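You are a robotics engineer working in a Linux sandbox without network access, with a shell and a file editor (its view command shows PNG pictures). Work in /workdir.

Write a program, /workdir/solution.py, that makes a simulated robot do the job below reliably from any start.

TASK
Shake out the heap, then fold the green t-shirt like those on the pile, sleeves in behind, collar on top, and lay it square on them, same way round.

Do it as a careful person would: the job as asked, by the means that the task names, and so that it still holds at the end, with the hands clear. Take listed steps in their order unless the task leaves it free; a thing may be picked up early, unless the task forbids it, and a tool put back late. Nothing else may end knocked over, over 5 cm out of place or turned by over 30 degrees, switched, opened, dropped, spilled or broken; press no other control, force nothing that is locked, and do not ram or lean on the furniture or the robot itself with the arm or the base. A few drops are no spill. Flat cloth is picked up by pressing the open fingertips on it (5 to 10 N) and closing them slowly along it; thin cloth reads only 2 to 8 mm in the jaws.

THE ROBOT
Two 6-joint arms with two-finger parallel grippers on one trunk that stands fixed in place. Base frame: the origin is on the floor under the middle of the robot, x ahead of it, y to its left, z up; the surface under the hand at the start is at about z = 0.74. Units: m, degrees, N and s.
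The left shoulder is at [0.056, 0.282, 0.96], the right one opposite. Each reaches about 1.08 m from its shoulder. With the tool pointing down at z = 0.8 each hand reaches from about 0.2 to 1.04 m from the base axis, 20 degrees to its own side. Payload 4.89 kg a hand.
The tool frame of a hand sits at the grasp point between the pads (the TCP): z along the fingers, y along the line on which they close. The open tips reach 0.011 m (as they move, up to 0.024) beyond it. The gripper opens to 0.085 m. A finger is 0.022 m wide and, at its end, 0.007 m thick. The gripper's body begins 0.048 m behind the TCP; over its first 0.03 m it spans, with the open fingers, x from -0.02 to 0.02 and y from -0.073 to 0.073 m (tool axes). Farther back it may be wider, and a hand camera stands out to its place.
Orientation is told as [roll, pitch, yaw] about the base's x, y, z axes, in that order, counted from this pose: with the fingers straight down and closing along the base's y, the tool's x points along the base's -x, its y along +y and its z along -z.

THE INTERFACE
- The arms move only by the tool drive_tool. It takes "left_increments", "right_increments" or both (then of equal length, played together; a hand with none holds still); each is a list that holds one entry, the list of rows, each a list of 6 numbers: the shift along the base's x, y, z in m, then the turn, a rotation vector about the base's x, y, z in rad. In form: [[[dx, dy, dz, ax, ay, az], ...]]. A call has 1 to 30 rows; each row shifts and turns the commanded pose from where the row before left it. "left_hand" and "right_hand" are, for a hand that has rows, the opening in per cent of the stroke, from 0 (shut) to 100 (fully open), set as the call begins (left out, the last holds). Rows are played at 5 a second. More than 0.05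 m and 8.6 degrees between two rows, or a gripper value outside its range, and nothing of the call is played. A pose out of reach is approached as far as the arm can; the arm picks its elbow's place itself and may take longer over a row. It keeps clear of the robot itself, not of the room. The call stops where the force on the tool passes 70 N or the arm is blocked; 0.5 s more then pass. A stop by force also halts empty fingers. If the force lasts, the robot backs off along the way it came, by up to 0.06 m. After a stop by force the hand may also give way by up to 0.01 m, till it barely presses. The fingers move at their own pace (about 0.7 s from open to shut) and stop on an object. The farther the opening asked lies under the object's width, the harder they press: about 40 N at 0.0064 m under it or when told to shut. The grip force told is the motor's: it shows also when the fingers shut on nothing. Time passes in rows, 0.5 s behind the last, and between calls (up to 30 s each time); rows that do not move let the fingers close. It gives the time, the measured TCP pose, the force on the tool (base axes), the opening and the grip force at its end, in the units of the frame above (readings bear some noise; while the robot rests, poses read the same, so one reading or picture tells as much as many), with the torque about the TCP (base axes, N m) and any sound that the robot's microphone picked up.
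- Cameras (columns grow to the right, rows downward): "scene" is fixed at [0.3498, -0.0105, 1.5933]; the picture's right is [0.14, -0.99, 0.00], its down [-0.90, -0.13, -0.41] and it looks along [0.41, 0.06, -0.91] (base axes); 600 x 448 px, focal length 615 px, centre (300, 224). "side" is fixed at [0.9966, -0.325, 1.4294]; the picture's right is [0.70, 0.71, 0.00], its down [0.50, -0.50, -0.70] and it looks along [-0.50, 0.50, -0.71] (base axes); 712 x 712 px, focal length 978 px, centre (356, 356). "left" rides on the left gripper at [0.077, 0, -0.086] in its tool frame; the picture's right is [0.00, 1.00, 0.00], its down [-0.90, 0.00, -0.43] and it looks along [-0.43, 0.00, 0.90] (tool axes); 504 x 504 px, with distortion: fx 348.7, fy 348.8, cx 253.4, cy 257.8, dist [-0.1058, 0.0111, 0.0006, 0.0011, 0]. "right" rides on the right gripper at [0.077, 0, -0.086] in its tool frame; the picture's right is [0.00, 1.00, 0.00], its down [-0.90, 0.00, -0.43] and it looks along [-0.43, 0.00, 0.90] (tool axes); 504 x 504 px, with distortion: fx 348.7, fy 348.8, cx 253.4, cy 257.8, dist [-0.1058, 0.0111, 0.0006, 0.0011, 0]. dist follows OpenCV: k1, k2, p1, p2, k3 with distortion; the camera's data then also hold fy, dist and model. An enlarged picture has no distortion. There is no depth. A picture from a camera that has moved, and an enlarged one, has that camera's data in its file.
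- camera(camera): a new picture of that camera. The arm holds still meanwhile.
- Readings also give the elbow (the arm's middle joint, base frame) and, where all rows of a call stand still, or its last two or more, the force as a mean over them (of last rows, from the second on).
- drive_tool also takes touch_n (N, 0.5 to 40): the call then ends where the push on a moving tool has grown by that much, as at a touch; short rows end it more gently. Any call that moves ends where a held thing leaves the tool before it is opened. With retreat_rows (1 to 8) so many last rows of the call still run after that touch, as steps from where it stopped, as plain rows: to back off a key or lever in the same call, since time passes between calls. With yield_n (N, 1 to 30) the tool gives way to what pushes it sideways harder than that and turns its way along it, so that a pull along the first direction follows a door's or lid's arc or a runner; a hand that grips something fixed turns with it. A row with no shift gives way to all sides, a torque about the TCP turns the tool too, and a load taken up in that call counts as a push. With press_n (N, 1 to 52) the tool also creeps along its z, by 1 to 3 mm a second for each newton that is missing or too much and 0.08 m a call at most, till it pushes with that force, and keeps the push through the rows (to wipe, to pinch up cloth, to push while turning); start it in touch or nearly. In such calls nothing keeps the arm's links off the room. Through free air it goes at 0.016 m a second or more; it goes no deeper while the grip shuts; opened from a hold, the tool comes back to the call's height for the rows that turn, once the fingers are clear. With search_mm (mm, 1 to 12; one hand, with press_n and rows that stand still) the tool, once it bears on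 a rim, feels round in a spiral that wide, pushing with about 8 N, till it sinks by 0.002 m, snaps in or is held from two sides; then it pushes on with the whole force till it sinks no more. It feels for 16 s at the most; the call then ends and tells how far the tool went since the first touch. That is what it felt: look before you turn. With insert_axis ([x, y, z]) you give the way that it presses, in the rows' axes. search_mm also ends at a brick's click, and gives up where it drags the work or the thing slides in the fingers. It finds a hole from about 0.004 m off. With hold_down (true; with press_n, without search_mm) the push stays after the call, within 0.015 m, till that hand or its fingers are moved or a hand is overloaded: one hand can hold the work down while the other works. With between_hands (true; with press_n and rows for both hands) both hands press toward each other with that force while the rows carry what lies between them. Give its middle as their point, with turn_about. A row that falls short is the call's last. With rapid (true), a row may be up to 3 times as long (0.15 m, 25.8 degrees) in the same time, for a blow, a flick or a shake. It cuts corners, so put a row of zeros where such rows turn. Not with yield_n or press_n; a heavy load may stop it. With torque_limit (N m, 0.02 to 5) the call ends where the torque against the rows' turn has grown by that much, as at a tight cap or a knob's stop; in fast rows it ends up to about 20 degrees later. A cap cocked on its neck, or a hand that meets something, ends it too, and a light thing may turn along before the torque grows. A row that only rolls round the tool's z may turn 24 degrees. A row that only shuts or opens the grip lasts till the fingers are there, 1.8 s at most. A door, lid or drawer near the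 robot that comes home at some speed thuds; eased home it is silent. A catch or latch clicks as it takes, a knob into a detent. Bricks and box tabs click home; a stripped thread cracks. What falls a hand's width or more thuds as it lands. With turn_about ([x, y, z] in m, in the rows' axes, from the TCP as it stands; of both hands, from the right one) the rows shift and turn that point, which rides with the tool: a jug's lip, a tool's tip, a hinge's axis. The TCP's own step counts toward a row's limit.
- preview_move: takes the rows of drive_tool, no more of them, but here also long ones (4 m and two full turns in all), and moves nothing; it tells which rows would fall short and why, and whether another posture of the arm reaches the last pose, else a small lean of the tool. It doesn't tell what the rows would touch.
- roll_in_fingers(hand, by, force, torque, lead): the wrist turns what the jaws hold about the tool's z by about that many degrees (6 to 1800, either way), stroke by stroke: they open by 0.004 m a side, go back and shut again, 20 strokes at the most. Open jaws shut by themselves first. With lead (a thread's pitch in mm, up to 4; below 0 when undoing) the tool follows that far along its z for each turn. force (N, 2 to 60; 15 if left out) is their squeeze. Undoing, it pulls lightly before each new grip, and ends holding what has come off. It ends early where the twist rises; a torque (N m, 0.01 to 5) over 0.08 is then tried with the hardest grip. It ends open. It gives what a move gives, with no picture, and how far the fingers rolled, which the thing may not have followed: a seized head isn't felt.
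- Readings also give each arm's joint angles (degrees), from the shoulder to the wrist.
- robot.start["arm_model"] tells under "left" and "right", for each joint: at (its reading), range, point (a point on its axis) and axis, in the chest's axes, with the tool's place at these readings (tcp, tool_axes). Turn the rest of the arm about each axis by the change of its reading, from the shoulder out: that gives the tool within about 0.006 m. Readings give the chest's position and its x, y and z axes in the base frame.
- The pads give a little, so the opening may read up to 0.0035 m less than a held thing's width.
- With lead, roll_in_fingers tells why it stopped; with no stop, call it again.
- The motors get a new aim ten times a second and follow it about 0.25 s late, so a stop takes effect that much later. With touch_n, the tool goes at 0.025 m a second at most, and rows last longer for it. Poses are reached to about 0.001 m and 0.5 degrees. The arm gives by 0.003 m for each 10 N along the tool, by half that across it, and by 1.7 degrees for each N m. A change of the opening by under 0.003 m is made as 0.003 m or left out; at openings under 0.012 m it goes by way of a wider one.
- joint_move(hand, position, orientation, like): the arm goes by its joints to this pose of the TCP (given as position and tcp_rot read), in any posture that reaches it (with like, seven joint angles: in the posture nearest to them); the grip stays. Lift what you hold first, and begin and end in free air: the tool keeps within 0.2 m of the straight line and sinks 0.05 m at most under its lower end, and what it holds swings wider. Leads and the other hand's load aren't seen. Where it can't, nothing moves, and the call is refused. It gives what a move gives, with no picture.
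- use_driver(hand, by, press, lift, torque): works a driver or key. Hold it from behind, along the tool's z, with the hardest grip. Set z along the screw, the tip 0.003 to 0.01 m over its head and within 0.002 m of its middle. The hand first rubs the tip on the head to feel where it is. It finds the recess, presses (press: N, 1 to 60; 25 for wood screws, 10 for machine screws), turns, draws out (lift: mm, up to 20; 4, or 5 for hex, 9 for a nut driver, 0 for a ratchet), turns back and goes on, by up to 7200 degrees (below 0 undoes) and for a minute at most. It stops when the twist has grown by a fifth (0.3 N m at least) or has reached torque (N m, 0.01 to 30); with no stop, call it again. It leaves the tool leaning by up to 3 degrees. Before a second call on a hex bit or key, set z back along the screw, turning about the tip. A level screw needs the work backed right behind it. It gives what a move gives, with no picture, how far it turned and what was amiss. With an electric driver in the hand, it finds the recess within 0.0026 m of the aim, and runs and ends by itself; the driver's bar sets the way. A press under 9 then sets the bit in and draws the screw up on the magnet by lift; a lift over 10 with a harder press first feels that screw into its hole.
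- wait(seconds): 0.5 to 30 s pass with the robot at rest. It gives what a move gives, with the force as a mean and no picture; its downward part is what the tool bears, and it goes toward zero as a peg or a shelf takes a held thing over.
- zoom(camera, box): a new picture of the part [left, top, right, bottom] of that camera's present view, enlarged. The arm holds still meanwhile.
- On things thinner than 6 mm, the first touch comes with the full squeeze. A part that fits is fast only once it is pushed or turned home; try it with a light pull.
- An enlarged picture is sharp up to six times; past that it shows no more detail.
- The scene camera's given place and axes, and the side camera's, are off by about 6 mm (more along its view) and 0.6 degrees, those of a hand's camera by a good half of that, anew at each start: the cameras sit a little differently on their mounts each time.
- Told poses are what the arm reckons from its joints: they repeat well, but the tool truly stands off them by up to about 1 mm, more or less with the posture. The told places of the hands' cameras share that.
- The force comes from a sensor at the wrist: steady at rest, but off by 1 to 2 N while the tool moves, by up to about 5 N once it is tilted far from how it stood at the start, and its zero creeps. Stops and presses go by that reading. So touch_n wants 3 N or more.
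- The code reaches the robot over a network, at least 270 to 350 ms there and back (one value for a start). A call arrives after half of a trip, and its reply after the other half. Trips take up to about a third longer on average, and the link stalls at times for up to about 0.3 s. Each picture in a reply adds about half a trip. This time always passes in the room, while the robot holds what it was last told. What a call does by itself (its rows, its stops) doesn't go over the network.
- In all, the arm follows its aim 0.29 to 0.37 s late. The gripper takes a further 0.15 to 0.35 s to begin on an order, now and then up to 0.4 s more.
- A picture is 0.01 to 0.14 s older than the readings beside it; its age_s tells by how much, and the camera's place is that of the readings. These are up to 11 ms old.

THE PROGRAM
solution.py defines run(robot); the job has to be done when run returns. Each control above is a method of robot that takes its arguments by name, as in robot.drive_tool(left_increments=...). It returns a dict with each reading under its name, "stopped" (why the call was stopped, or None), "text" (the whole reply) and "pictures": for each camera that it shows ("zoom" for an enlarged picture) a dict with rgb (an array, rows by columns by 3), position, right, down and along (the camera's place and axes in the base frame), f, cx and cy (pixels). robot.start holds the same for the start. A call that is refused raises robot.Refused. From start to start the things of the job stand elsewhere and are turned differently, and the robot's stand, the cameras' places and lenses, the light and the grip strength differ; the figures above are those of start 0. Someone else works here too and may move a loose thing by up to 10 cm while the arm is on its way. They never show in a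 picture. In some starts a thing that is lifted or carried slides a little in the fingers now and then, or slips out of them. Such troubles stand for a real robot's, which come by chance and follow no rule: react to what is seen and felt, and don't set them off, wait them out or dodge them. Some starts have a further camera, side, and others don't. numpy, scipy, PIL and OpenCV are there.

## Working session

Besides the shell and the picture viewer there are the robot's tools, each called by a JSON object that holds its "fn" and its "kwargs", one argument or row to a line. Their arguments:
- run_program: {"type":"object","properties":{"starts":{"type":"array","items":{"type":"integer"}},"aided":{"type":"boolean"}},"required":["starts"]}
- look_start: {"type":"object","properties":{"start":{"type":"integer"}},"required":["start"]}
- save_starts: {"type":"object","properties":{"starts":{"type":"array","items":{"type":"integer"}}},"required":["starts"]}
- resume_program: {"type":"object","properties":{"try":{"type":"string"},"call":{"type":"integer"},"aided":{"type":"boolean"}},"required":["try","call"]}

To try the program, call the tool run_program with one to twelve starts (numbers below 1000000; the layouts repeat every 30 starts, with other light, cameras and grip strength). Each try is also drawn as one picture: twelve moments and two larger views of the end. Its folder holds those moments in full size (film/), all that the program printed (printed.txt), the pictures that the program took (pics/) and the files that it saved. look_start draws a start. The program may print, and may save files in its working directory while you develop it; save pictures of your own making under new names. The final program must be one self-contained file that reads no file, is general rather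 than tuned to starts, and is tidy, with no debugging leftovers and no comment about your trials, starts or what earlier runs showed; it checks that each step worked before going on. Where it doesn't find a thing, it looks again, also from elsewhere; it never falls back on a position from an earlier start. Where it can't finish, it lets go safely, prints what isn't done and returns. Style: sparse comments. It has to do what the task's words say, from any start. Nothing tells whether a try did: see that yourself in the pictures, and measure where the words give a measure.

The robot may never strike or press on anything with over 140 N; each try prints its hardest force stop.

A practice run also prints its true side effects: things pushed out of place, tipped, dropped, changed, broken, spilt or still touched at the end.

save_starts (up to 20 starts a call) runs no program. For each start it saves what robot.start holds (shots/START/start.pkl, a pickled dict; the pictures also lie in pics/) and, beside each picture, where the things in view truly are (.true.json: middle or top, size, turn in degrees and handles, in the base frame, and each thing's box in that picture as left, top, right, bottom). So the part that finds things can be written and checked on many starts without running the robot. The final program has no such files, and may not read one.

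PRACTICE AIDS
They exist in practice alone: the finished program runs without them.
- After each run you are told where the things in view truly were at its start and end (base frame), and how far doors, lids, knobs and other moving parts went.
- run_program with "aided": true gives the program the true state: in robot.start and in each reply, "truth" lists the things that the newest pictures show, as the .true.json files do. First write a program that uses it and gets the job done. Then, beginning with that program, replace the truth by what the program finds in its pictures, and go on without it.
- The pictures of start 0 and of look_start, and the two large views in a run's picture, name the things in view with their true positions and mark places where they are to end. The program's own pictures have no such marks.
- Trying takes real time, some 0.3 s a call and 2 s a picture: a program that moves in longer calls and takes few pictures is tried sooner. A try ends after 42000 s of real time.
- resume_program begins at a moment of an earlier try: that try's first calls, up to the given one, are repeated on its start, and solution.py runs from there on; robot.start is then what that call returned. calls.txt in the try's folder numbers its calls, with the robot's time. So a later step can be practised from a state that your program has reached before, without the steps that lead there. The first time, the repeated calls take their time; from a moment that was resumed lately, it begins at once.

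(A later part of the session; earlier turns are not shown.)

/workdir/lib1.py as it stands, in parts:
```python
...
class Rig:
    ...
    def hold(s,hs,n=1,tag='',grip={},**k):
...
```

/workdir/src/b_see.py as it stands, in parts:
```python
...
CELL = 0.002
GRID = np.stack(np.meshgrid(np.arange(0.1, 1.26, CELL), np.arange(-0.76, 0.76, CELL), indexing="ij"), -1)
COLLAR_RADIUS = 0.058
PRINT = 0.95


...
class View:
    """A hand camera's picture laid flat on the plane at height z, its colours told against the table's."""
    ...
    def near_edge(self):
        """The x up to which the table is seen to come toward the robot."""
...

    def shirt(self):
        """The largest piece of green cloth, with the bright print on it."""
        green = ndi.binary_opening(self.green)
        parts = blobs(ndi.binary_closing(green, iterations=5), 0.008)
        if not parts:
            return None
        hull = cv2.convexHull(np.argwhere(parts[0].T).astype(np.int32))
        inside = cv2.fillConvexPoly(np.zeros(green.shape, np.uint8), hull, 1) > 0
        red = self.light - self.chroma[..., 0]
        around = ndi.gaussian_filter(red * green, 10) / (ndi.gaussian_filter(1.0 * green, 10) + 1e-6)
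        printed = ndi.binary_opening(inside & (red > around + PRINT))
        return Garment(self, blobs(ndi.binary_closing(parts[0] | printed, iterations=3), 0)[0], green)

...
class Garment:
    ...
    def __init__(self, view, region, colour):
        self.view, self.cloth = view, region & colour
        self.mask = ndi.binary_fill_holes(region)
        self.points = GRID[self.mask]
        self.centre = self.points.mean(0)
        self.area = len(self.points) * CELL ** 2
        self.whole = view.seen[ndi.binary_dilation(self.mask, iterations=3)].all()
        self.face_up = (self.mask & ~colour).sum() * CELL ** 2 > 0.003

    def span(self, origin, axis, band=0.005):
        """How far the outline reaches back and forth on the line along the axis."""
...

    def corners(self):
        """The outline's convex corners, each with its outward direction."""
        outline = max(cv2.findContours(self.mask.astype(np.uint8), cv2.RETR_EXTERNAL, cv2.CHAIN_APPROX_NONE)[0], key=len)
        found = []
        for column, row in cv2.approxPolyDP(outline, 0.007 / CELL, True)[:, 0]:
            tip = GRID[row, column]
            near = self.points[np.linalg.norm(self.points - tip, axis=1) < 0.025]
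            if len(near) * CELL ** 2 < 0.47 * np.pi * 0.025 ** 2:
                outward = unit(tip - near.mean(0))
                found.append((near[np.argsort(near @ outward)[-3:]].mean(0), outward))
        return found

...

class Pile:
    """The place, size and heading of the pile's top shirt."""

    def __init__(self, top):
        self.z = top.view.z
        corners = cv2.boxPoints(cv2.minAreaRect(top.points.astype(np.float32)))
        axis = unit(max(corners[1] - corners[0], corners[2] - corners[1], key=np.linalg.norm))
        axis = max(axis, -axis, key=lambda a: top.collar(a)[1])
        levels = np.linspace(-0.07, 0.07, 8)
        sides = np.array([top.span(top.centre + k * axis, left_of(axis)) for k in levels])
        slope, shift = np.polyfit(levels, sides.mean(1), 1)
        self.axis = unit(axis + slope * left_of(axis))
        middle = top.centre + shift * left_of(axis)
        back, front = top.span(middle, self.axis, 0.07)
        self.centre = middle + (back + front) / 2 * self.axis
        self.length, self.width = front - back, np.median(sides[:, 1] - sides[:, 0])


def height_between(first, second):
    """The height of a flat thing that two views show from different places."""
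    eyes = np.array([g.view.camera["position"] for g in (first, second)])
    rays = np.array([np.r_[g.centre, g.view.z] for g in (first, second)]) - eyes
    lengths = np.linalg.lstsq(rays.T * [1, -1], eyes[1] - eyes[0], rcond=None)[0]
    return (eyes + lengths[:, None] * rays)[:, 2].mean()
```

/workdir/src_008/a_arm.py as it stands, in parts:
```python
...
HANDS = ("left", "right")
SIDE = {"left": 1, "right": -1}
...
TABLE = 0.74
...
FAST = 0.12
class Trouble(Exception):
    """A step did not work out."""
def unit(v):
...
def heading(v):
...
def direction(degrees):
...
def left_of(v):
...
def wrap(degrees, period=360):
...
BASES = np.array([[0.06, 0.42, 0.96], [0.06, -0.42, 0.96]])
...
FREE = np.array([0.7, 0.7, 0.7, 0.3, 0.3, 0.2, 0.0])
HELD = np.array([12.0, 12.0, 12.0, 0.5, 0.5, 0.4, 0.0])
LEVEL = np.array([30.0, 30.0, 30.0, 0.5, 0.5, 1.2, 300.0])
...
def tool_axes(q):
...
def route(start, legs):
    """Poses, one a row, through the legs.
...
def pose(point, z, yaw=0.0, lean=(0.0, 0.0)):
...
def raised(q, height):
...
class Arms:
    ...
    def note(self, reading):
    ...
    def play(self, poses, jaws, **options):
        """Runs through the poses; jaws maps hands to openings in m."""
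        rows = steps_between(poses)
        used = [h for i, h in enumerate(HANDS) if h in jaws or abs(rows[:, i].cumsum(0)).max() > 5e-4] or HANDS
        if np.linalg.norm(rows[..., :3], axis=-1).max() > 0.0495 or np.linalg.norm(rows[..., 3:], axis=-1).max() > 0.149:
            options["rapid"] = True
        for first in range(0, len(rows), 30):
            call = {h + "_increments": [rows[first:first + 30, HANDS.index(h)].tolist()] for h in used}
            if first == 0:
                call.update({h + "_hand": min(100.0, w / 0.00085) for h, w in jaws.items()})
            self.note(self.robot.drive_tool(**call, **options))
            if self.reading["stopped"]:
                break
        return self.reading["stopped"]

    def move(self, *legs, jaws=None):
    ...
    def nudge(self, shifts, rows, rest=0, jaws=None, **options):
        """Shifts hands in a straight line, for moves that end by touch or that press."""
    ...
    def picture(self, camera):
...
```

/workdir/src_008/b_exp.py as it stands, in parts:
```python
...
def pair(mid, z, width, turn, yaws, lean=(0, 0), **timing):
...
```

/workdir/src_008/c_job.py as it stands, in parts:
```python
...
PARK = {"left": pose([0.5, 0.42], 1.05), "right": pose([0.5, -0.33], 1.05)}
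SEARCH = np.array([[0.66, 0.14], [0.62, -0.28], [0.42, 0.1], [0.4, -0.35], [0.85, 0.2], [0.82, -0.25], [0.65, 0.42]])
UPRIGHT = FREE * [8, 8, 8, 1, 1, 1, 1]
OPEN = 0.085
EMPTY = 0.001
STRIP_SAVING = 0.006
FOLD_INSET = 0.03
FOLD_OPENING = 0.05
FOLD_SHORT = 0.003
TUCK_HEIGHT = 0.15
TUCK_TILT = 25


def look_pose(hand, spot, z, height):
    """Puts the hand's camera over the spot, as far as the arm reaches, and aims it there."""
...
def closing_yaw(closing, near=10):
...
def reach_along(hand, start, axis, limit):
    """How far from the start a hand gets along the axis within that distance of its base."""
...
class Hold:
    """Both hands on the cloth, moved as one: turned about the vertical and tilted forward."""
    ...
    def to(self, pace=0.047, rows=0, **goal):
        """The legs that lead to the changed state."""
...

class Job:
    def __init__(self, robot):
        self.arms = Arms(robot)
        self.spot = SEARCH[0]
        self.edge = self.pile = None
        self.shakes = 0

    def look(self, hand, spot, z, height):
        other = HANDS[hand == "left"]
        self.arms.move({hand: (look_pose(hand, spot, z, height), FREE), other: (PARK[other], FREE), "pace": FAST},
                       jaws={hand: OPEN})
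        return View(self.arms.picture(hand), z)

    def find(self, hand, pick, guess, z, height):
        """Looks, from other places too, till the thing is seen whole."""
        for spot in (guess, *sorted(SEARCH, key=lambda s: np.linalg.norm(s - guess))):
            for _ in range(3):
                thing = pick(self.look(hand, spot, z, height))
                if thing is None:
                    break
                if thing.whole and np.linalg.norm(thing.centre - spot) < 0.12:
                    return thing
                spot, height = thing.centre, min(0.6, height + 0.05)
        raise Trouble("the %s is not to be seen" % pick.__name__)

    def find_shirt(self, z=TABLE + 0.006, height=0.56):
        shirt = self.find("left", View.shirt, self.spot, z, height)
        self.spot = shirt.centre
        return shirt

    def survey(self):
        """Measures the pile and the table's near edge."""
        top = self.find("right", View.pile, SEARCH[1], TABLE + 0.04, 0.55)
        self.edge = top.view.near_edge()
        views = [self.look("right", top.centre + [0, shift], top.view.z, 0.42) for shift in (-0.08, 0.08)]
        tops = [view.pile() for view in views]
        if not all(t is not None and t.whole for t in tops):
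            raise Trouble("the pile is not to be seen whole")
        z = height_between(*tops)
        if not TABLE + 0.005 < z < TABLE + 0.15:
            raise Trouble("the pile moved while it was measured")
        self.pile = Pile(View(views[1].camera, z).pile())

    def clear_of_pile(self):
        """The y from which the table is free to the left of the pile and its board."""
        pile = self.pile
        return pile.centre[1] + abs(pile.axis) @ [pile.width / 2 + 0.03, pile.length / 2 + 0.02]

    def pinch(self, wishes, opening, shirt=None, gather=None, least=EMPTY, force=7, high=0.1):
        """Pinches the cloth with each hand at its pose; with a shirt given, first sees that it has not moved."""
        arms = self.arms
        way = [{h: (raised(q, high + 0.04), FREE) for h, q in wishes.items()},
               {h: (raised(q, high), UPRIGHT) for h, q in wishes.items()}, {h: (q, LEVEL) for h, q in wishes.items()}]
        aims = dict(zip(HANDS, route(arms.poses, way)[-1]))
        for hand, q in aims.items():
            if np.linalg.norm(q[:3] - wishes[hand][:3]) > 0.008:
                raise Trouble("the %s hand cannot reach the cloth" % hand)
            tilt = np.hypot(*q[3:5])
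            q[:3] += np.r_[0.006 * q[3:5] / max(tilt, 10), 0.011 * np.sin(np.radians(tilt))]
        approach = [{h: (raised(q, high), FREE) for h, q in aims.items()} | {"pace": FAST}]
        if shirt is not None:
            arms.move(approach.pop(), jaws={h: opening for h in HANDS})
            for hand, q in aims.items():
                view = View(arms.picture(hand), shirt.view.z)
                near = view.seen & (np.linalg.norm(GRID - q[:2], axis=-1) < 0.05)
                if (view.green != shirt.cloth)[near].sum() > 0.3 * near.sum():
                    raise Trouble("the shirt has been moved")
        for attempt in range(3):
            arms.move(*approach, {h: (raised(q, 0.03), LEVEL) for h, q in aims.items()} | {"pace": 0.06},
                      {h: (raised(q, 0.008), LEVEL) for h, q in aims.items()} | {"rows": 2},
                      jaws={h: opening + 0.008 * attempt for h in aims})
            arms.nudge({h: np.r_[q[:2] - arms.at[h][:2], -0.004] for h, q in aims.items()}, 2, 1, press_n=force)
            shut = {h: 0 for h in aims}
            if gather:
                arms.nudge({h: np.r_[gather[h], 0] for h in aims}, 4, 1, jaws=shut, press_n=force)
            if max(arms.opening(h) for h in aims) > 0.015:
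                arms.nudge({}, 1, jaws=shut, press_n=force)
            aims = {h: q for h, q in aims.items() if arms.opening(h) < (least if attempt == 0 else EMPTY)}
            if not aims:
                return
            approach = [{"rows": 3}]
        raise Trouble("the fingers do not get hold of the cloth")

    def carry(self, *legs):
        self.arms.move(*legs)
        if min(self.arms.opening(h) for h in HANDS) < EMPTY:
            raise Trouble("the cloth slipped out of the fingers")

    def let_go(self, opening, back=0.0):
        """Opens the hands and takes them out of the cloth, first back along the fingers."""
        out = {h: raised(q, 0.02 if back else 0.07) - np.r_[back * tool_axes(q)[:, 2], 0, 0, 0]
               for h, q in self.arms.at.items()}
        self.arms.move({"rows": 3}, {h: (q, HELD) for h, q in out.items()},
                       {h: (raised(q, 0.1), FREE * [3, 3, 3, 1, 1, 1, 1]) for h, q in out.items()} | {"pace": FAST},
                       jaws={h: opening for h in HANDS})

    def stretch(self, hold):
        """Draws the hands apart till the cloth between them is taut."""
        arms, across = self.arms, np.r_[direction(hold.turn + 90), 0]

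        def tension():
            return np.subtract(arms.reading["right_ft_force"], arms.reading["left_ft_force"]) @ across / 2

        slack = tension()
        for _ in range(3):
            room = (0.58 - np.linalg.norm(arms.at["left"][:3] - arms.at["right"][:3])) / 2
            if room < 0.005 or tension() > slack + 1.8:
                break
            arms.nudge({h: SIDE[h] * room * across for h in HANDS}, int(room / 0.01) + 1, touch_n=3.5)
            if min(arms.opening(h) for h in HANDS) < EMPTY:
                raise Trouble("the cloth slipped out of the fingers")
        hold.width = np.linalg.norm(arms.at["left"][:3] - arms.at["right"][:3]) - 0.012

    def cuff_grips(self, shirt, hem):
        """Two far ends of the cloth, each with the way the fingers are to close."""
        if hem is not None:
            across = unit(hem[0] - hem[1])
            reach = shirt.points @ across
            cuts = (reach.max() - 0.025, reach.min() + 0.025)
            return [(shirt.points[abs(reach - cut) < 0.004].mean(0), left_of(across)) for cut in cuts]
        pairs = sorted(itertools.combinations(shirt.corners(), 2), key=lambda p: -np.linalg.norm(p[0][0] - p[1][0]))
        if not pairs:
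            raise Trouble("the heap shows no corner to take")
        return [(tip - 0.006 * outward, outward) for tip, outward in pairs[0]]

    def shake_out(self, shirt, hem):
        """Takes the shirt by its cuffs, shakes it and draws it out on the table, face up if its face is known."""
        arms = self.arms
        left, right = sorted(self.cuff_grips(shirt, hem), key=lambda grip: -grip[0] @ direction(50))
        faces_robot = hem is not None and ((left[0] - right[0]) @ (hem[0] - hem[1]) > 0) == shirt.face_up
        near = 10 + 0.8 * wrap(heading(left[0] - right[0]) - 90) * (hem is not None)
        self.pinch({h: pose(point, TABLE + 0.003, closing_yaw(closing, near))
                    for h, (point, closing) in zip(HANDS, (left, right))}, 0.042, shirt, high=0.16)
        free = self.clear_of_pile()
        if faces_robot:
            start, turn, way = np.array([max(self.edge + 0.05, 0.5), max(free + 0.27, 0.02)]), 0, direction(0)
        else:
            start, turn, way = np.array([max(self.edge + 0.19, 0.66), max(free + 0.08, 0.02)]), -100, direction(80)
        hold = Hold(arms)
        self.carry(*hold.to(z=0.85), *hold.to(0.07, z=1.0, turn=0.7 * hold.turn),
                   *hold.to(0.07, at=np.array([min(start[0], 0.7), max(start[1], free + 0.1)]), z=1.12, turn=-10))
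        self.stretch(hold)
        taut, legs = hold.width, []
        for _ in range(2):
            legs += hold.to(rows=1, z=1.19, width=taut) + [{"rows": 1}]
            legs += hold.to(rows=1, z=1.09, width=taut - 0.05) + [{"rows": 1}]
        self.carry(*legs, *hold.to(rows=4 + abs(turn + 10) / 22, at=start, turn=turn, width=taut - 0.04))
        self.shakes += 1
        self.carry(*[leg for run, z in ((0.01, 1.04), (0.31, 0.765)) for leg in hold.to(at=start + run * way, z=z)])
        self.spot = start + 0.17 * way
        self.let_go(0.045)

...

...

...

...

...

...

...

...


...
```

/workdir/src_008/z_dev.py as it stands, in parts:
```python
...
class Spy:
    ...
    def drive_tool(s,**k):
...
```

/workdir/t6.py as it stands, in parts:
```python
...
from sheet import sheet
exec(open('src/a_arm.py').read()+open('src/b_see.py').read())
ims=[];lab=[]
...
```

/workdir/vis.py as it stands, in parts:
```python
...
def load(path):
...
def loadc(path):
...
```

```bash
cd /workdir && python3 - <<'E'
s=open('src/b_see.py').read()
s=s.replace("PRINT = 0.95\n","PRINT_CONTRAST = 0.95\n").replace("around + PRINT)","around + PRINT_CONTRAST)").replace("* CELL ** 2 > 0.003","* CELL ** 2 > 0.002")
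s=s.replace('''    def corners(self):''','''    def long_axis(self):
        """The direction of the outline's length, away from the robot."""
        box = cv2.boxPoints(cv2.minAreaRect(self.points.astype(np.float32)))
        axis = unit(max(box[1] - box[0], box[2] - box[1], key=np.linalg.norm))
        return axis if axis[0] > 0 else -axis

    def middle_line(self, origin, axis, levels):
        """The point beside the origin and the direction of the line midway between the sides, and the width."""
        sides = np.array([self.span(origin + k * axis, left_of(axis)) for k in levels])
        slope, shift = np.polyfit(levels, sides.mean(1), 1)
        return origin + shift * left_of(axis), unit(axis + slope * left_of(axis)), np.median(np.diff(sides))

    def corners(self):''')
old=s[s.index("class Pile:"):s.index("def height_between")]
new='''class Pile:
    """The place, size, heading and colour of the pile's top shirt."""

    def __init__(self, top):
        self.z, self.colour = top.view.z, np.median(top.view.chroma[top.mask], 0)
        axis = max(top.long_axis(), -top.long_axis(), key=lambda a: top.collar(a)[1])
        middle, self.axis, self.width = top.middle_line(top.centre, axis, np.linspace(-0.07, 0.07, 8))
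        back, front = top.span(middle, self.axis, 0.07)
        self.centre, self.length = middle + (back + front) / 2 * self.axis, front - back
        self.size = np.array([self.length, self.width])

    def offsets(self, points):
        """Places along the pile and across it, from its middle."""
        return (points - self.centre) @ np.array([self.axis, left_of(self.axis)]).T

    def distance(self, points):
        return (abs(self.offsets(points)) - self.size / 2).max(-1)


'''
s=s.replace(old,new)
open('src/b_see.py','w').write(s)

s=open('src/a_arm.py').read()
s=s.replace('''            self.note(self.robot.drive_tool(**call, **options))
''','''            self.note(self.robot.drive_tool(**call, **options))
''')
open('src/a_arm.py','w').write(s)

s=open('src/c_job.py').read()
head=s[:s.index("class Job:")]
head=head.replace('''STRIP_SAVING = 0.006
FOLD_INSET = 0.03
FOLD_OPENING = 0.05
FOLD_SHORT = 0.003
TUCK_HEIGHT = 0.15
TUCK_TILT = 25
''','''TOLERANCE = 0.025
TIME_LIMIT = 800
# The shoulders widen while the shirt hangs, so the sides are folded in farther there than at the hem.
SHOULDER_IN = 0.009
HEM_IN = 0.0
FOLD_INSET = 0.02
FOLD_OPENING = 0.06
FOLD_SHIFT = 0.019
DRAG = 0.015
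''')
body='''class Job:
    def __init__(self, robot):
        self.arms = Arms(robot)
        self.spot = SEARCH[0]
        self.edge = self.pile = self.body = self.last_lay = None
        self.shaken = False
        self.folds = self.misses = 0

    def look(self, hand, spot, z, height):
        other = HANDS[hand == "left"]
        self.arms.move({hand: (look_pose(hand, spot, z, height), FREE), other: (PARK[other], FREE), "pace": FAST},
                       jaws={hand: OPEN})
        return View(self.arms.picture(hand), z)

    def find(self, hand, pick, guess, z, height):
        """Looks, from other places too, till the thing is seen whole."""
        for spot in (guess, *sorted(SEARCH, key=lambda s: np.linalg.norm(s - guess))):
            for _ in range(3):
                thing = pick(self.look(hand, spot, z, height))
                if thing is None:
                    break
                if thing.whole and np.linalg.norm(thing.centre - spot) < 0.12:
                    return thing
                spot, height = thing.centre, min(0.6, height + 0.05)
        raise Trouble("the %s is not to be seen" % pick.__name__)

    def find_shirt(self):
        shirt = self.find("left", View.shirt, self.spot, TABLE + 0.006 + 0.003 * bool(self.folds), 0.56)
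        self.spot = shirt.centre
        return shirt

    def survey(self):
        """Measures the pile and the table's near edge."""
        top = self.find("right", View.pile, SEARCH[1], TABLE + 0.04, 0.55)
        self.edge = top.view.near_edge()
        height = 0.42 + 0.02 * self.misses
        views = [self.look("right", top.centre + [0, shift], top.view.z, height) for shift in (-0.08, 0.08)]
        tops = [view.pile() for view in views]
        if not all(t is not None and t.whole for t in tops):
            raise Trouble("the pile is not to be seen whole")
        z = height_between(*tops)
        top = View(views[1].camera, z).pile() if TABLE + 0.005 < z < TABLE + 0.15 else None
        if top is None:
            raise Trouble("the views of the pile do not agree")
        self.pile = Pile(top)

    def clear_of_pile(self):
        """The y from which the table is free to the left of the pile and its board."""
        pile = self.pile
        return pile.centre[1] + abs(pile.axis) @ [pile.width / 2 + 0.03, pile.length / 2 + 0.02]

    def pinch(self, wishes, opening, shirt=None, gather=None, least=EMPTY, force=7, high=0.1):
        """Pinches the cloth with each hand at its pose; with a shirt given, first sees that it has not moved."""
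        arms = self.arms
        idle = {h: (PARK[h], FREE) for h in HANDS if h not in wishes}
        way = [{h: (raised(q, high + 0.04), FREE) for h, q in wishes.items()} | idle,
               {h: (raised(q, high), UPRIGHT) for h, q in wishes.items()}, {h: (q, LEVEL) for h, q in wishes.items()}]
        aims = {h: q for h, q in zip(HANDS, route(arms.poses, way)[-1]) if h in wishes}
        for hand, q in aims.items():
            if np.linalg.norm(q[:3] - wishes[hand][:3]) > 0.008:
                raise Trouble("the %s hand cannot reach the cloth" % hand)
            tilt = np.hypot(*q[3:5])
            q[:3] += np.r_[0.006 * q[3:5] / max(tilt, 10), 0.011 * np.sin(np.radians(tilt))]
        arms.move({h: (raised(q, high), FREE) for h, q in aims.items()} | idle | {"pace": FAST},
                  jaws={h: opening for h in aims})
        for hand, q in aims.items() if shirt is not None else ():
            view = View(arms.picture(hand), shirt.view.z)
            near = view.seen & (np.linalg.norm(GRID - q[:2], axis=-1) < 0.05)
            if (view.green != shirt.cloth)[near].sum() > 0.3 * near.sum():
                raise Trouble("the shirt has been moved")
        for attempt in range(3):
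            arms.move(*[{"rows": 3}][:attempt], {h: (raised(q, 0.03), LEVEL) for h, q in aims.items()} | {"pace": 0.06},
                      {h: (raised(q, 0.008), LEVEL) for h, q in aims.items()} | {"rows": 2},
                      jaws={h: opening + 0.008 * attempt for h in aims})
            arms.nudge({h: np.r_[q[:2] - arms.at[h][:2], -0.004] for h, q in aims.items()}, 2, 1, press_n=force)
            shut = {h: 0 for h in aims}
            if gather:
                arms.nudge({h: np.r_[gather[h], 0] for h in aims}, 4, 1, jaws=shut, press_n=force)
            if max(arms.opening(h) for h in aims) > 0.015:
                arms.nudge({}, 1, jaws=shut, press_n=force)
            aims = {h: q for h, q in aims.items() if arms.opening(h) < (least if attempt == 0 else EMPTY)}
            if not aims:
                return
        raise Trouble("the fingers do not get hold of the cloth")

    def check_grip(self):
        if min(self.arms.opening(h) for h in HANDS) < EMPTY:
            raise Trouble("the cloth slipped out of the fingers")

    def carry(self, *legs):
        self.arms.move(*legs)
        self.check_grip()

    def let_go(self, opening, back=0.0):
        """Opens the hands and takes those that are low out of the cloth, first back along the fingers."""
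        out = {h: raised(q, 0.02 if back else 0.07) - np.r_[back * tool_axes(q)[:, 2], 0, 0, 0]
               for h, q in self.arms.at.items() if q[2] < TABLE + 0.2}
        self.arms.move({"rows": 3}, {h: (q, HELD) for h, q in out.items()},
                       {h: (raised(q, 0.1), FREE * [3, 3, 3, 1, 1, 1, 1]) for h, q in out.items()} | {"pace": FAST},
                       jaws={h: opening for h in HANDS})

    def draw_aside(self, hand):
        """Lets the shirt hang from one hand and draws it out on the free part of the table."""
        arms, other = self.arms, HANDS[hand == "left"]
        x, y = max(self.edge + 0.2, 0.62), self.clear_of_pile() + 0.12
        start, end = np.array([[x, y], [x, y + 0.42]])[::SIDE[hand]]
        q, free = arms.at[hand], arms.at[other]
        arms.move({"rows": 3}, {other: (pose(free, max(free[2], 0.92), free[5], free[3:5]), HELD)},
                  {other: (PARK[other], FREE), "pace": FAST}, jaws={other: OPEN})
        self.folds, self.last_lay, self.spot = 0, None, (start + end) / 2
        arms.move({hand: (pose(q, 1.25, q[5]), FREE), other: (PARK[other], FREE), "pace": 0.07},
                  {hand: (pose(start, 1.25, q[5]), FREE), "pace": 0.07}, {"rows": 3},
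                  {hand: (pose(end, TABLE + 0.03, q[5]), HELD)})
        self.let_go(0.045)

    def put_down(self):
        """Frees the hands after a mishap, laying down what one of them still holds."""
        for hand, q in self.arms.at.items():
            if EMPTY < self.arms.opening(hand) < 0.02 and q[2] > TABLE + 0.04:
                return self.draw_aside(hand)
        self.let_go(0.045)

    def take_off_pile(self, shirt):
        """Takes the shirt from the pile by its farthest part there."""
        pile = self.pile
        places = shirt.points[pile.distance(shirt.points) < -0.025]
        point = places[np.argmax(pile.offsets(places) @ [1, 0.5])]
        self.pinch({"right": pose(point, pile.z + 0.025, heading(pile.axis))}, 0.03)
        self.draw_aside("right")

    def stretch(self, hold):
        """Draws the hands apart till the cloth between them is taut."""
        arms, across = self.arms, np.r_[direction(hold.turn + 90), 0]

        def tension():
            return np.subtract(arms.reading["right_ft_force"], arms.reading["left_ft_force"]) @ across / 2

        slack = tension()
        for _ in range(3):
            room = (0.58 - np.linalg.norm(arms.at["left"][:3] - arms.at["right"][:3])) / 2
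            if room < 0.005 or tension() > slack + 1.8:
                break
            arms.nudge({h: SIDE[h] * room * across for h in HANDS}, int(room / 0.01) + 1, touch_n=3.5)
            self.check_grip()
        hold.width = np.linalg.norm(arms.at["left"][:3] - arms.at["right"][:3]) - 0.012

    def ends_to_take(self, shirt, hem):
        """Two ends of the cloth, each with the way the fingers are to close."""
        if hem is not None and self.misses < 3:
            across = unit(hem[0] - hem[1])
            reach = shirt.points @ across
            cuts = (reach.max() - 0.025, reach.min() + 0.025)
            return [(shirt.points[abs(reach - cut) < 0.004].mean(0), left_of(across)) for cut in cuts]
        ends = [(tip - 0.006 * outward, outward) for tip, outward in shirt.corners()
                if self.pile.distance(tip) > 0.06 and tip[0] > self.edge + 0.02]
        pairs = [(a, b) for a, b in itertools.combinations(ends, 2) if np.linalg.norm(a[0] - b[0]) > 0.1]
        if not pairs:
            raise Trouble("the shirt shows no corners to take")
        if self.last_lay is None:
            pairs.sort(key=lambda pair: -np.linalg.norm(pair[0][0] - pair[1][0]))
        else:
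            # What hung lowest is a true corner; it is taken with the newer of the last two.
            way, kept = self.last_lay
            pairs = [sorted(pair, key=lambda end: end[0] @ way) for pair in pairs]
            pairs.sort(key=lambda pair: pair[0][0] @ way + np.linalg.norm(pair[1][0] - kept))
        return pairs[self.misses // 2 % len(pairs)]

    def shake_out(self, shirt, hem):
        """Takes the shirt by two ends, shakes it and draws it out on the table, face up if its face is known."""
        ends = self.ends_to_take(shirt, hem)
        left, right = sorted(ends, key=lambda end: -end[0] @ direction(50))
        faces_robot = hem is not None and ((left[0] - right[0]) @ (hem[0] - hem[1]) > 0) == shirt.face_up
        near = 10 + 0.8 * wrap(heading(left[0] - right[0]) - 90) * (hem is not None)
        self.pinch({h: pose(point, TABLE + 0.003, closing_yaw(closing, near))
                    for h, (point, closing) in zip(HANDS, (left, right))}, 0.042, shirt, high=0.16)
        free = self.clear_of_pile()
        if faces_robot:
            start, turn, way = np.array([max(self.edge + 0.05, 0.5), max(free + 0.27, 0.02)]), 0, direction(0)
        else:
            start, turn, way = np.array([max(self.edge + 0.19, 0.66), max(free + 0.08, 0.02)]), -100, direction(80)
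        hold, self.folds, self.last_lay = Hold(self.arms), 0, None
        self.carry(*hold.to(z=0.85), *hold.to(0.07, z=1.0, turn=0.7 * hold.turn),
                   *hold.to(0.07, at=np.array([min(start[0], 0.7), max(start[1], free + 0.1)]), z=1.12, turn=-10))
        self.stretch(hold)
        taut, legs = hold.width, []
        for _ in range(2):
            legs += hold.to(rows=1, z=1.19, width=taut) + [{"rows": 1}]
            legs += hold.to(rows=1, z=1.09, width=0.9 * taut) + [{"rows": 1}]
        self.carry(*legs, *hold.to(rows=4 + abs(turn + 10) / 22, at=start, turn=turn, width=0.92 * taut))
        self.carry(*[leg for run, z in ((0.01, 1.04), (0.31, 0.765)) for leg in hold.to(at=start + run * way, z=z)])
        self.shaken, self.spot = True, start + 0.17 * way
        self.last_lay = way, self.arms.at["left" if left is ends[0] else "right"][:2]
        self.let_go(0.045)

    def spread(self, shirt, hem):
        """Takes the shirt by its hem's corners and lays it flat, the collar away from the robot."""
        across = unit(hem[0] - hem[1])
        axis, opening = -left_of(across), 0.034
        self.pinch({h: pose(corner - SIDE[h] * (opening / 2 - 0.002) * across + 0.007 * axis, TABLE + 0.003, heading(axis))
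                    for h, corner in zip(HANDS, hem)}, opening, shirt,
                   gather={h: -SIDE[h] * (opening / 2 - 0.003) * across for h in HANDS})
        hold, self.last_lay = Hold(self.arms), None
        near = max(self.edge + 0.025, 0.48)
        y = max(self.clear_of_pile() + (0.2 if self.pile.centre[0] < near + 0.145 else 0.24), 0.0)
        far = near + min(0.36, reach_along("right", np.array([near, y - hold.width / 2]), direction(0), 1.01))
        self.carry(*hold.to(at=hold.at + 0.02 * axis, z=0.84),
                   *hold.to(0.07, at=hold.at + 0.06 * axis, z=1.0, turn=0.85 * hold.turn),
                   *hold.to(0.07, at=(3 * hold.at + [far - 0.18, y]) / 4, z=1.15, turn=0.75 * hold.turn, tilt=9),
                   *hold.to(0.07, at=np.array([far - 0.18, y]), z=1.19, turn=0, tilt=35), {"rows": 3})
        # The swing throws the collar out beyond the hands' reach.
        swing = ((far, 1.19, 3), (far, 1.165, 1), (far - 0.03, 1.08, 1), (far - 0.1, 0.99, 1))
        self.carry(*[leg for x, z, rows in swing for leg in hold.to(rows=rows, at=np.array([x, y]), z=z)],
                   *hold.to(0.07, at=np.array([near + 0.12, y]), z=0.86, tilt=31),
                   *hold.to(at=np.array([near + 0.03, y]), z=0.775, tilt=26),
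                   *hold.to(0.03, at=np.array([near, y]), z=0.757, tilt=25))
        self.spot = np.array([near + 0.21, y])
        self.let_go(0.04, back=0.03)

    def is_spread(self, shirt, hem):
        """Whether the shirt lies flat at its full length, square to the robot and clear of the pile."""
        across = hem[0] - hem[1]
        axis = -left_of(unit(across))
        collar, darkness = shirt.collar(axis)
        offset = collar - hem.mean(0)
        return (axis[0] > 0.95 and darkness > 0.02 and offset @ axis > 1.28 * np.linalg.norm(across)
                and abs(offset @ left_of(axis)) < 0.03 and hem[:, 0].min() > self.edge
                and self.pile.distance(shirt.points).min() > 0.01)

    def is_folded(self, shirt):
        """Whether the sides that were folded under run straight beside the collar, with nothing sticking out."""
        axis = shirt.long_axis()
        collar, darkness = shirt.collar(axis)
        length = -shirt.span(collar, axis)[0]
        if not (shirt.face_up and darkness > 0.015 and axis[0] > 0.9 and length > 1.9 * self.pile.length):
            return False
        levels = np.linspace(0.04, length - 0.025, 12)
        reach = np.array([shirt.span(collar - k * axis, left_of(axis)) for k in levels])[:, ::-1] * [1, -1]
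        wished = self.pile.width / 2 - np.interp(levels, [0, length], [SHOULDER_IN, HEM_IN])
        errors = (reach - wished[:, None])[:, :self.folds]
        return abs(errors).max() < TOLERANCE and abs(errors.sum(1)).max() < TOLERANCE

    def fold_side(self, shirt, axis):
        """Folds the next side under, sleeve and all: lifts it along the fold line and lays it down outward."""
        side = -1 if self.folds else 1
        collar = shirt.collar(axis)[0]
        waist = collar + (shirt.span(collar, axis)[0] + 0.05) * axis
        edges = shirt.span(waist, left_of(axis))
        if not self.folds:
            self.body = np.ptp(edges)
        waist = waist + (edges[0] + self.body / 2) * left_of(axis)
        outward = side * left_of(unit(collar - waist))
        half = self.pile.width / 2 - 0.004 * (side > 0)
        shoulder, waist = collar + (half - SHOULDER_IN) * outward, waist + (half - HEM_IN) * outward
        axis = unit(shoulder - waist)
        low, high = shirt.span(waist, axis, 0.01)
        low = max(low + 0.009, (self.edge + 0.012 - waist[0]) / axis[0])
        self.pinch({h: pose(waist + k * axis, TABLE + 0.003, heading(axis)) for h, k in zip(HANDS, (high - 0.014, low))},
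                   0.036, shirt)
        grips = dict(self.arms.at)

        def leg(inward, height, tilt, pace):
            return {h: (pose(q[:2] - inward * outward, TABLE + height, q[5], q[3:5] - tilt * outward), HELD)
                    for h, q in grips.items()} | {"pace": pace}

        self.carry(leg(0.02, 0.05, 0, 0.047), leg(0.12, 0.15, 0, 0.047), {"rows": 2}, leg(0.09, 0.13, 8, 0.035),
                   leg(0.04, 0.055, 21, 0.035), leg(-0.003, 0.017, 25, 0.02))
        self.folds += 1
        self.let_go(0.028, back=0.035)

    def stack(self, strip):
        """Picks the strip up where it is to fold, so that it doubles, and lays it on the pile."""
        self.pile = pile = Pile(self.find("right", View.pile, self.pile.centre, self.pile.z, 0.42))
        axis = strip.long_axis()
        fold = strip.collar(axis)[0] - (pile.length + 0.002) * axis
        fold, axis, width = strip.middle_line(fold, axis, np.linspace(-0.16, 0.16, 12))
        across = {h: SIDE[h] * left_of(axis) for h in HANDS}
        self.pinch({h: pose(fold + (width / 2 - FOLD_INSET) * across[h], TABLE + 0.007, heading(axis) - 90 * SIDE[h],
                            -8 * across[h]) for h in HANDS}, FOLD_OPENING, strip, least=0.005, force=8)
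        hold, self.folds = Hold(self.arms, splay=18), 0
        near = pile.centre - (pile.length / 2 - FOLD_SHIFT) * pile.axis
        far = min(pile.length + DRAG, reach_along("left", near + hold.width / 2 * left_of(pile.axis), pile.axis, 1.04))
        tilt = np.clip(300 * (np.linalg.norm(near - BASES[1, :2]) - 0.28), 0, 30)
        self.carry(*hold.to(at=hold.at + 0.005 * axis, z=0.8), *hold.to(at=hold.at + 0.01 * axis, z=0.95),
                   *hold.to(z=pile.z + 0.25, tilt=10),
                   *hold.to(at=near + far * pile.axis, z=pile.z + 0.24, turn=heading(pile.axis), tilt=min(25, tilt + 10)),
                   {"rows": 2})
        self.carry(*hold.to(0.03, at=near + (far - 0.005) * pile.axis, z=pile.z + 0.2),
                   *hold.to(0.03, at=near + (far - 0.04) * pile.axis, z=pile.z + 0.172),
                   *hold.to(0.035, at=near + 0.045 * pile.axis, z=pile.z + 0.058, tilt=0.9 * tilt),
                   *hold.to(0.02, at=near + 0.008 * pile.axis, z=pile.z + 0.034, tilt=tilt))
        self.spot = pile.centre
        self.let_go(0.03 if tilt > 20 else 0.055, back=0.04)

    def flaw(self, packet):
        """What is amiss with the shirt on the pile, if anything."""
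        pile, view = self.pile, packet.view
        low, high = np.percentile(pile.offsets(packet.points), [0.5, 99.5], axis=0)
        collar, darkness = packet.collar(pile.axis)
        bare = view.seen & (np.linalg.norm(view.chroma - pile.colour, axis=-1) < 0.17)
        if abs(high - low - pile.size).max() > TOLERANCE:
            return "the shirt is not folded to the pile's size"
        if max(abs([high, -low] - pile.size / 2).max(), bare.sum() * CELL ** 2 / 2 / pile.length) > TOLERANCE:
            return "the shirt is off the pile's edges"
        if packet.area < 0.8 * np.prod(high - low):
            return "the shirt is not folded square"
        if not packet.face_up or darkness < 0.01 or abs(pile.offsets(collar)[1] - (high + low)[1] / 2) > 0.03:
            return "the collar is not in the middle on top"
        return None

    def step(self):
        """Does what the shirt needs next, as the pictures show it; tells whether that was to lay it on the pile."""
        if self.pile is None:
            self.survey()
        shirt = self.find_shirt()
        if (self.pile.distance(shirt.points) < -0.025).any():
            self.take_off_pile(self.find("right", View.shirt, shirt.centre, self.pile.z + 0.02, 0.5))
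            return False
        if self.folds and (self.misses > 2 or not self.is_folded(shirt)):
            self.folds = 0
        if self.folds == 2:
            self.stack(shirt)
            return True
        hem = None if self.folds else shirt.hem()
        axis = shirt.long_axis() if hem is None else -left_of(unit(hem[0] - hem[1]))
        face_up = hem is not None and self.shaken and shirt.face_up
        if self.folds or (face_up and self.misses < 2 and self.is_spread(shirt, hem)):
            self.fold_side(shirt, axis)
        elif face_up and self.misses < 4 and -60 < heading(axis) < 110:
            self.spread(shirt, hem)
        else:
            self.shake_out(shirt, hem)
        return False

    def do(self):
        """Works till the shirt lies neatly on the pile; returns what is left undone, if anything."""
        undone = "the shirt is not folded"
        while self.misses < 10 and self.arms.reading["t"] < TIME_LIMIT:
            try:
                if self.step():
                    undone = self.flaw(self.find("right", View.shirt, self.pile.centre, self.pile.z + 0.028, 0.45))
                    if undone is None or self.arms.reading["t"] > TIME_LIMIT / 2:
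                        break
                    print("Folding it anew:", undone)
                    undone = "the shirt is not folded"
                self.misses = 0
            except (Trouble, self.arms.robot.Refused) as trouble:
                print("Trying again:", trouble)
                self.misses += 1
                try:
                    self.put_down()
                except (Trouble, self.arms.robot.Refused):
                    self.arms.nudge({}, 4, jaws={h: OPEN for h in HANDS})
        return undone


def run(robot):
    undone = Job(robot).do()
    print("Done: the shirt lies folded on the pile." if undone is None else "Not done: %s." % undone)
'''
open('src/c_job.py','w').write(head+body)
E
cat > t7.py <<'E'
"""checks on recorded pictures"""
import glob,numpy as np,cv2,sys,pickle,types
from vis import loadc
exec(open('src/a_arm.py').read()+open('src/b_see.py').read()+open('src/c_job.py').read())
for d in sorted(sum([glob.glob(f'runs/{r}_start*') for r in sys.argv[1:]],[])):
    P=lambda tag:sorted(glob.glob(f'{d}/c*_{tag}.png'))
    j=Job.__new__(Job); z=pickle.load(open(d+'/pile.pkl','rb'))['z']
    v=View(loadc(P('stack_right')[-1]),z); j.pile=Pile(v.pile()); j.edge=View(loadc(P('survey_right')[0]),0.78).near_edge()
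    g=View(loadc(P('flat_left')[-1]),0.746).shirt(); out=[j.is_spread(g,g.hem()),round(j.pile.distance(g.points).min(),3)]
    for j.folds,tag in ((1,'half_left'),(2,'strip_left')):
        g=View(loadc(P(tag)[-1]),0.749).shirt(); out+=[j.is_folded(g),round(g.collar(g.long_axis())[1],3)]
    g=View(loadc(P('top_right')[-1]),z+0.028).shirt(); pile=j.pile
    low, high = np.percentile(pile.offsets(g.points), [0.5, 99.5], axis=0); col,dk=g.collar(pile.axis)
    bare = g.view.seen & (np.linalg.norm(g.view.chroma - pile.colour, axis=-1) < 0.17)
    print(d[5:],*out,'| size',(1e3*(high-low-pile.size)).round(),'edges',(1e3*([high,-low]-pile.size/2)).round().ravel(),'fill %.2f'%(g.area/np.prod(high-low)),'collar',(1e3*pile.offsets(col)).round(),'%.3f'%dk,'bare %.4f'%(bare.sum()*4e-6),g.face_up,j.flaw(g))
E
python3 t7.py 008
```

```text
008_start0 True 0.052 True 0.032 True 0.037 | size [-5.  5.] edges [-15.  -1.  10.   6.] fill 0.94 collar [ 87. -19.] 0.035 bare 0.0011 True None
008_start1 True 0.059 True 0.032 True 0.034 | size [ -5. -11.] edges [-15.  -1.  10. -10.] fill 0.94 collar [ 92. -10.] 0.039 bare 0.0026 True None
008_start10 True 0.087 True 0.035 True 0.029 | size [-7. 19.] edges [-15.  15.   8.   4.] fill 0.93 collar [77. -3.] 0.038 bare 0.0009 True None
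008_start11 True 0.048 True 0.037 True 0.035 | size [-3. 13.] edges [-11.  -8.   8.  21.] fill 0.93 collar [ 79. -24.] 0.038 bare 0.0007 True None
008_start12 True 0.086 True 0.039 True 0.035 | size [ 8. 13.] edges [ 6. -4.  2. 17.] fill 0.95 collar [ 81. -22.] 0.039 bare 0.0003 True None
008_start13 True 0.092 True 0.032 True 0.032 | size [-3. -1.] edges [-10.  -7.   7.   6.] fill 0.94 collar [88. -9.] 0.039 bare 0.0007 True None
008_start14 True 0.071 True 0.039 True 0.033 | size [-3.  5.] edges [-12.  -6.   9.  11.] fill 0.91 collar [ 83. -35.] 0.020 bare 0.0013 True None
008_start17 True 0.052 True 0.038 True 0.035 | size [-8. 10.] edges [-14.  19.   6.  -9.] fill 0.90 collar [87.  8.] 0.040 bare 0.0022 True None
008_start18 True 0.046 True 0.037 True 0.034 | size [ 9. -2.] edges [ 1.  0.  8. -2.] fill 0.95 collar [79. -7.] 0.025 bare 0.0006 True None
008_start24 True 0.089 True 0.03 True 0.033 | size [-11.   4.] edges [-15.   2.   4.   2.] fill 0.94 collar [87. -4.] 0.038 bare 0.0017 True None
008_start5 True 0.089 False 0.029 True 0.032 | size [-12.  -5.] edges [-24.  -0.  12.  -4.] fill 0.96 collar [ 83. -12.] 0.034 bare 0.0023 True None
008_start8 True 0.074 True 0.033 True 0.03 | size [-11.  13.] edges [-22.   6.  12.   7.] fill 0.95 collar [85. -3.] 0.040 bare 0.0021 True None
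```

```bash
cd /workdir && cat > t8.py <<'E'
import glob,numpy as np,cv2,sys,pickle,types
from vis import loadc
exec(open('src/a_arm.py').read()+open('src/b_see.py').read()+open('src/c_job.py').read())
for d in sorted(sum([glob.glob(f'runs/{r}_start*') for r in sys.argv[1:]],[])):
  for tag,n in (('half_left',1),('strip_left',2)):
    shirt=View(loadc(sorted(glob.glob(f'{d}/c*_{tag}.png'))[-1]),0.749).shirt()
    axis = shirt.long_axis(); collar, darkness = shirt.collar(axis); length = -shirt.span(collar, axis)[0]
    levels = np.linspace(0.04, length - 0.025, 12)
    reach = np.array([shirt.span(collar - k * axis, left_of(axis)) for k in levels])[:, ::-1] * [1, -1]
    print(d[5:],tag[:4],'%.1f'%heading(axis),'%.3f'%length,(1e3*reach[:,:n].T).round().astype(int).tolist())
E
python3 t8.py 008; python3 tv.py '008_*' half_left 6 0.25 0.75 300
```

```text
008_start0 half 0.9 0.422 [[72, 68, 69, 63, 64, 66, 69, 69, 72, 73, 73, 72]]
008_start0 stri 0.9 0.423 [[79, 79, 74, 74, 73, 73, 76, 76, 79, 77, 76, 74], [81, 79, 80, 80, 81, 81, 80, 80, 79, 77, 78, 80]]
008_start1 half -0.4 0.423 [[75, 75, 74, 72, 72, 74, 74, 75, 75, 75, 75, 74]]
008_start1 stri -1.3 0.419 [[79, 79, 78, 77, 76, 76, 77, 78, 77, 79, 78, 77], [81, 81, 80, 79, 80, 80, 83, 84, 83, 81, 80, 83]]
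008_start10 half 1.8 0.419 [[82, 83, 82, 81, 82, 83, 84, 83, 82, 83, 82, 79]]
008_start10 stri 1.3 0.425 [[86, 89, 90, 89, 91, 92, 93, 92, 90, 89, 88, 86], [77, 79, 78, 77, 77, 76, 77, 77, 78, 79, 78, 78]]
008_start11 half -2.0 0.422 [[73, 76, 77, 78, 76, 75, 76, 73, 72, 69, 67, 64]]
008_start11 stri -0.8 0.423 [[87, 85, 84, 86, 87, 89, 88, 88, 87, 87, 86, 86], [81, 83, 84, 82, 83, 81, 82, 82, 83, 81, 82, 80]]
008_start12 half 0.0 0.422 [[90, 90, 89, 88, 87, 88, 90, 90, 92, 92, 92, 87]]
008_start12 stri -0.8 0.427 [[95, 96, 94, 93, 93, 94, 96, 95, 97, 98, 98, 93], [69, 72, 72, 73, 73, 76, 76, 77, 75, 76, 76, 77]]
008_start13 half 0.5 0.422 [[65, 63, 55, 60, 60, 62, 63, 65, 63, 63, 64, 64]]
008_start13 stri 0.0 0.428 [[65, 65, 57, 61, 63, 67, 67, 67, 67, 67, 65, 65], [81, 83, 81, 81, 81, 82, 83, 85, 86, 87, 89, 90]]
008_start14 half -1.5 0.422 [[76, 72, 73, 74, 75, 76, 76, 75, 74, 71, 68, 65]]
008_start14 stri -1.5 0.429 [[80, 81, 82, 83, 86, 87, 88, 90, 89, 88, 83, 80], [75, 79, 80, 81, 82, 83, 84, 82, 81, 80, 79, 80]]
008_start17 half 1.5 0.427 [[71, 67, 65, 60, 59, 60, 61, 64, 65, 68, 69, 69]]
008_start17 stri 2.2 0.432 [[71, 70, 70, 69, 70, 71, 73, 74, 75, 77, 78, 77], [77, 78, 76, 77, 78, 77, 77, 76, 77, 76, 76, 77]]
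008_start18 half 0.0 0.426 [[78, 78, 76, 74, 74, 76, 76, 76, 76, 72, 74, 74]]
008_start18 stri 0.4 0.430 [[82, 82, 82, 81, 81, 81, 81, 81, 80, 78, 76, 74], [80, 80, 80, 79, 79, 79, 79, 81, 80, 80, 80, 80]]
008_start24 half -0.6 0.424 [[72, 71, 70, 69, 69, 70, 70, 70, 69, 67, 65, 61]]
008_start24 stri -1.4 0.428 [[80, 81, 80, 79, 78, 82, 81, 80, 79, 76, 76, 73], [88, 91, 90, 91, 90, 90, 91, 90, 91, 92, 92, 91]]
008_start5 half 0.0 0.422 [[73, 73, 71, 69, 63, 63, 65, 65, 67, 65, 63, 59]]
008_start5 stri 1.4 0.427 [[80, 80, 83, 82, 81, 82, 82, 83, 84, 83, 84, 83], [75, 80, 81, 80, 81, 82, 84, 85, 84, 85, 84, 87]]
008_start8 half 2.2 0.427 [[77, 74, 71, 70, 70, 71, 74, 75, 77, 78, 77, 76]]
008_start8 stri 2.0 0.424 [[77, 76, 73, 72, 72, 75, 74, 75, 76, 75, 73, 72], [87, 88, 89, 90, 90, 91, 90, 91, 92, 91, 90, 90]]
```

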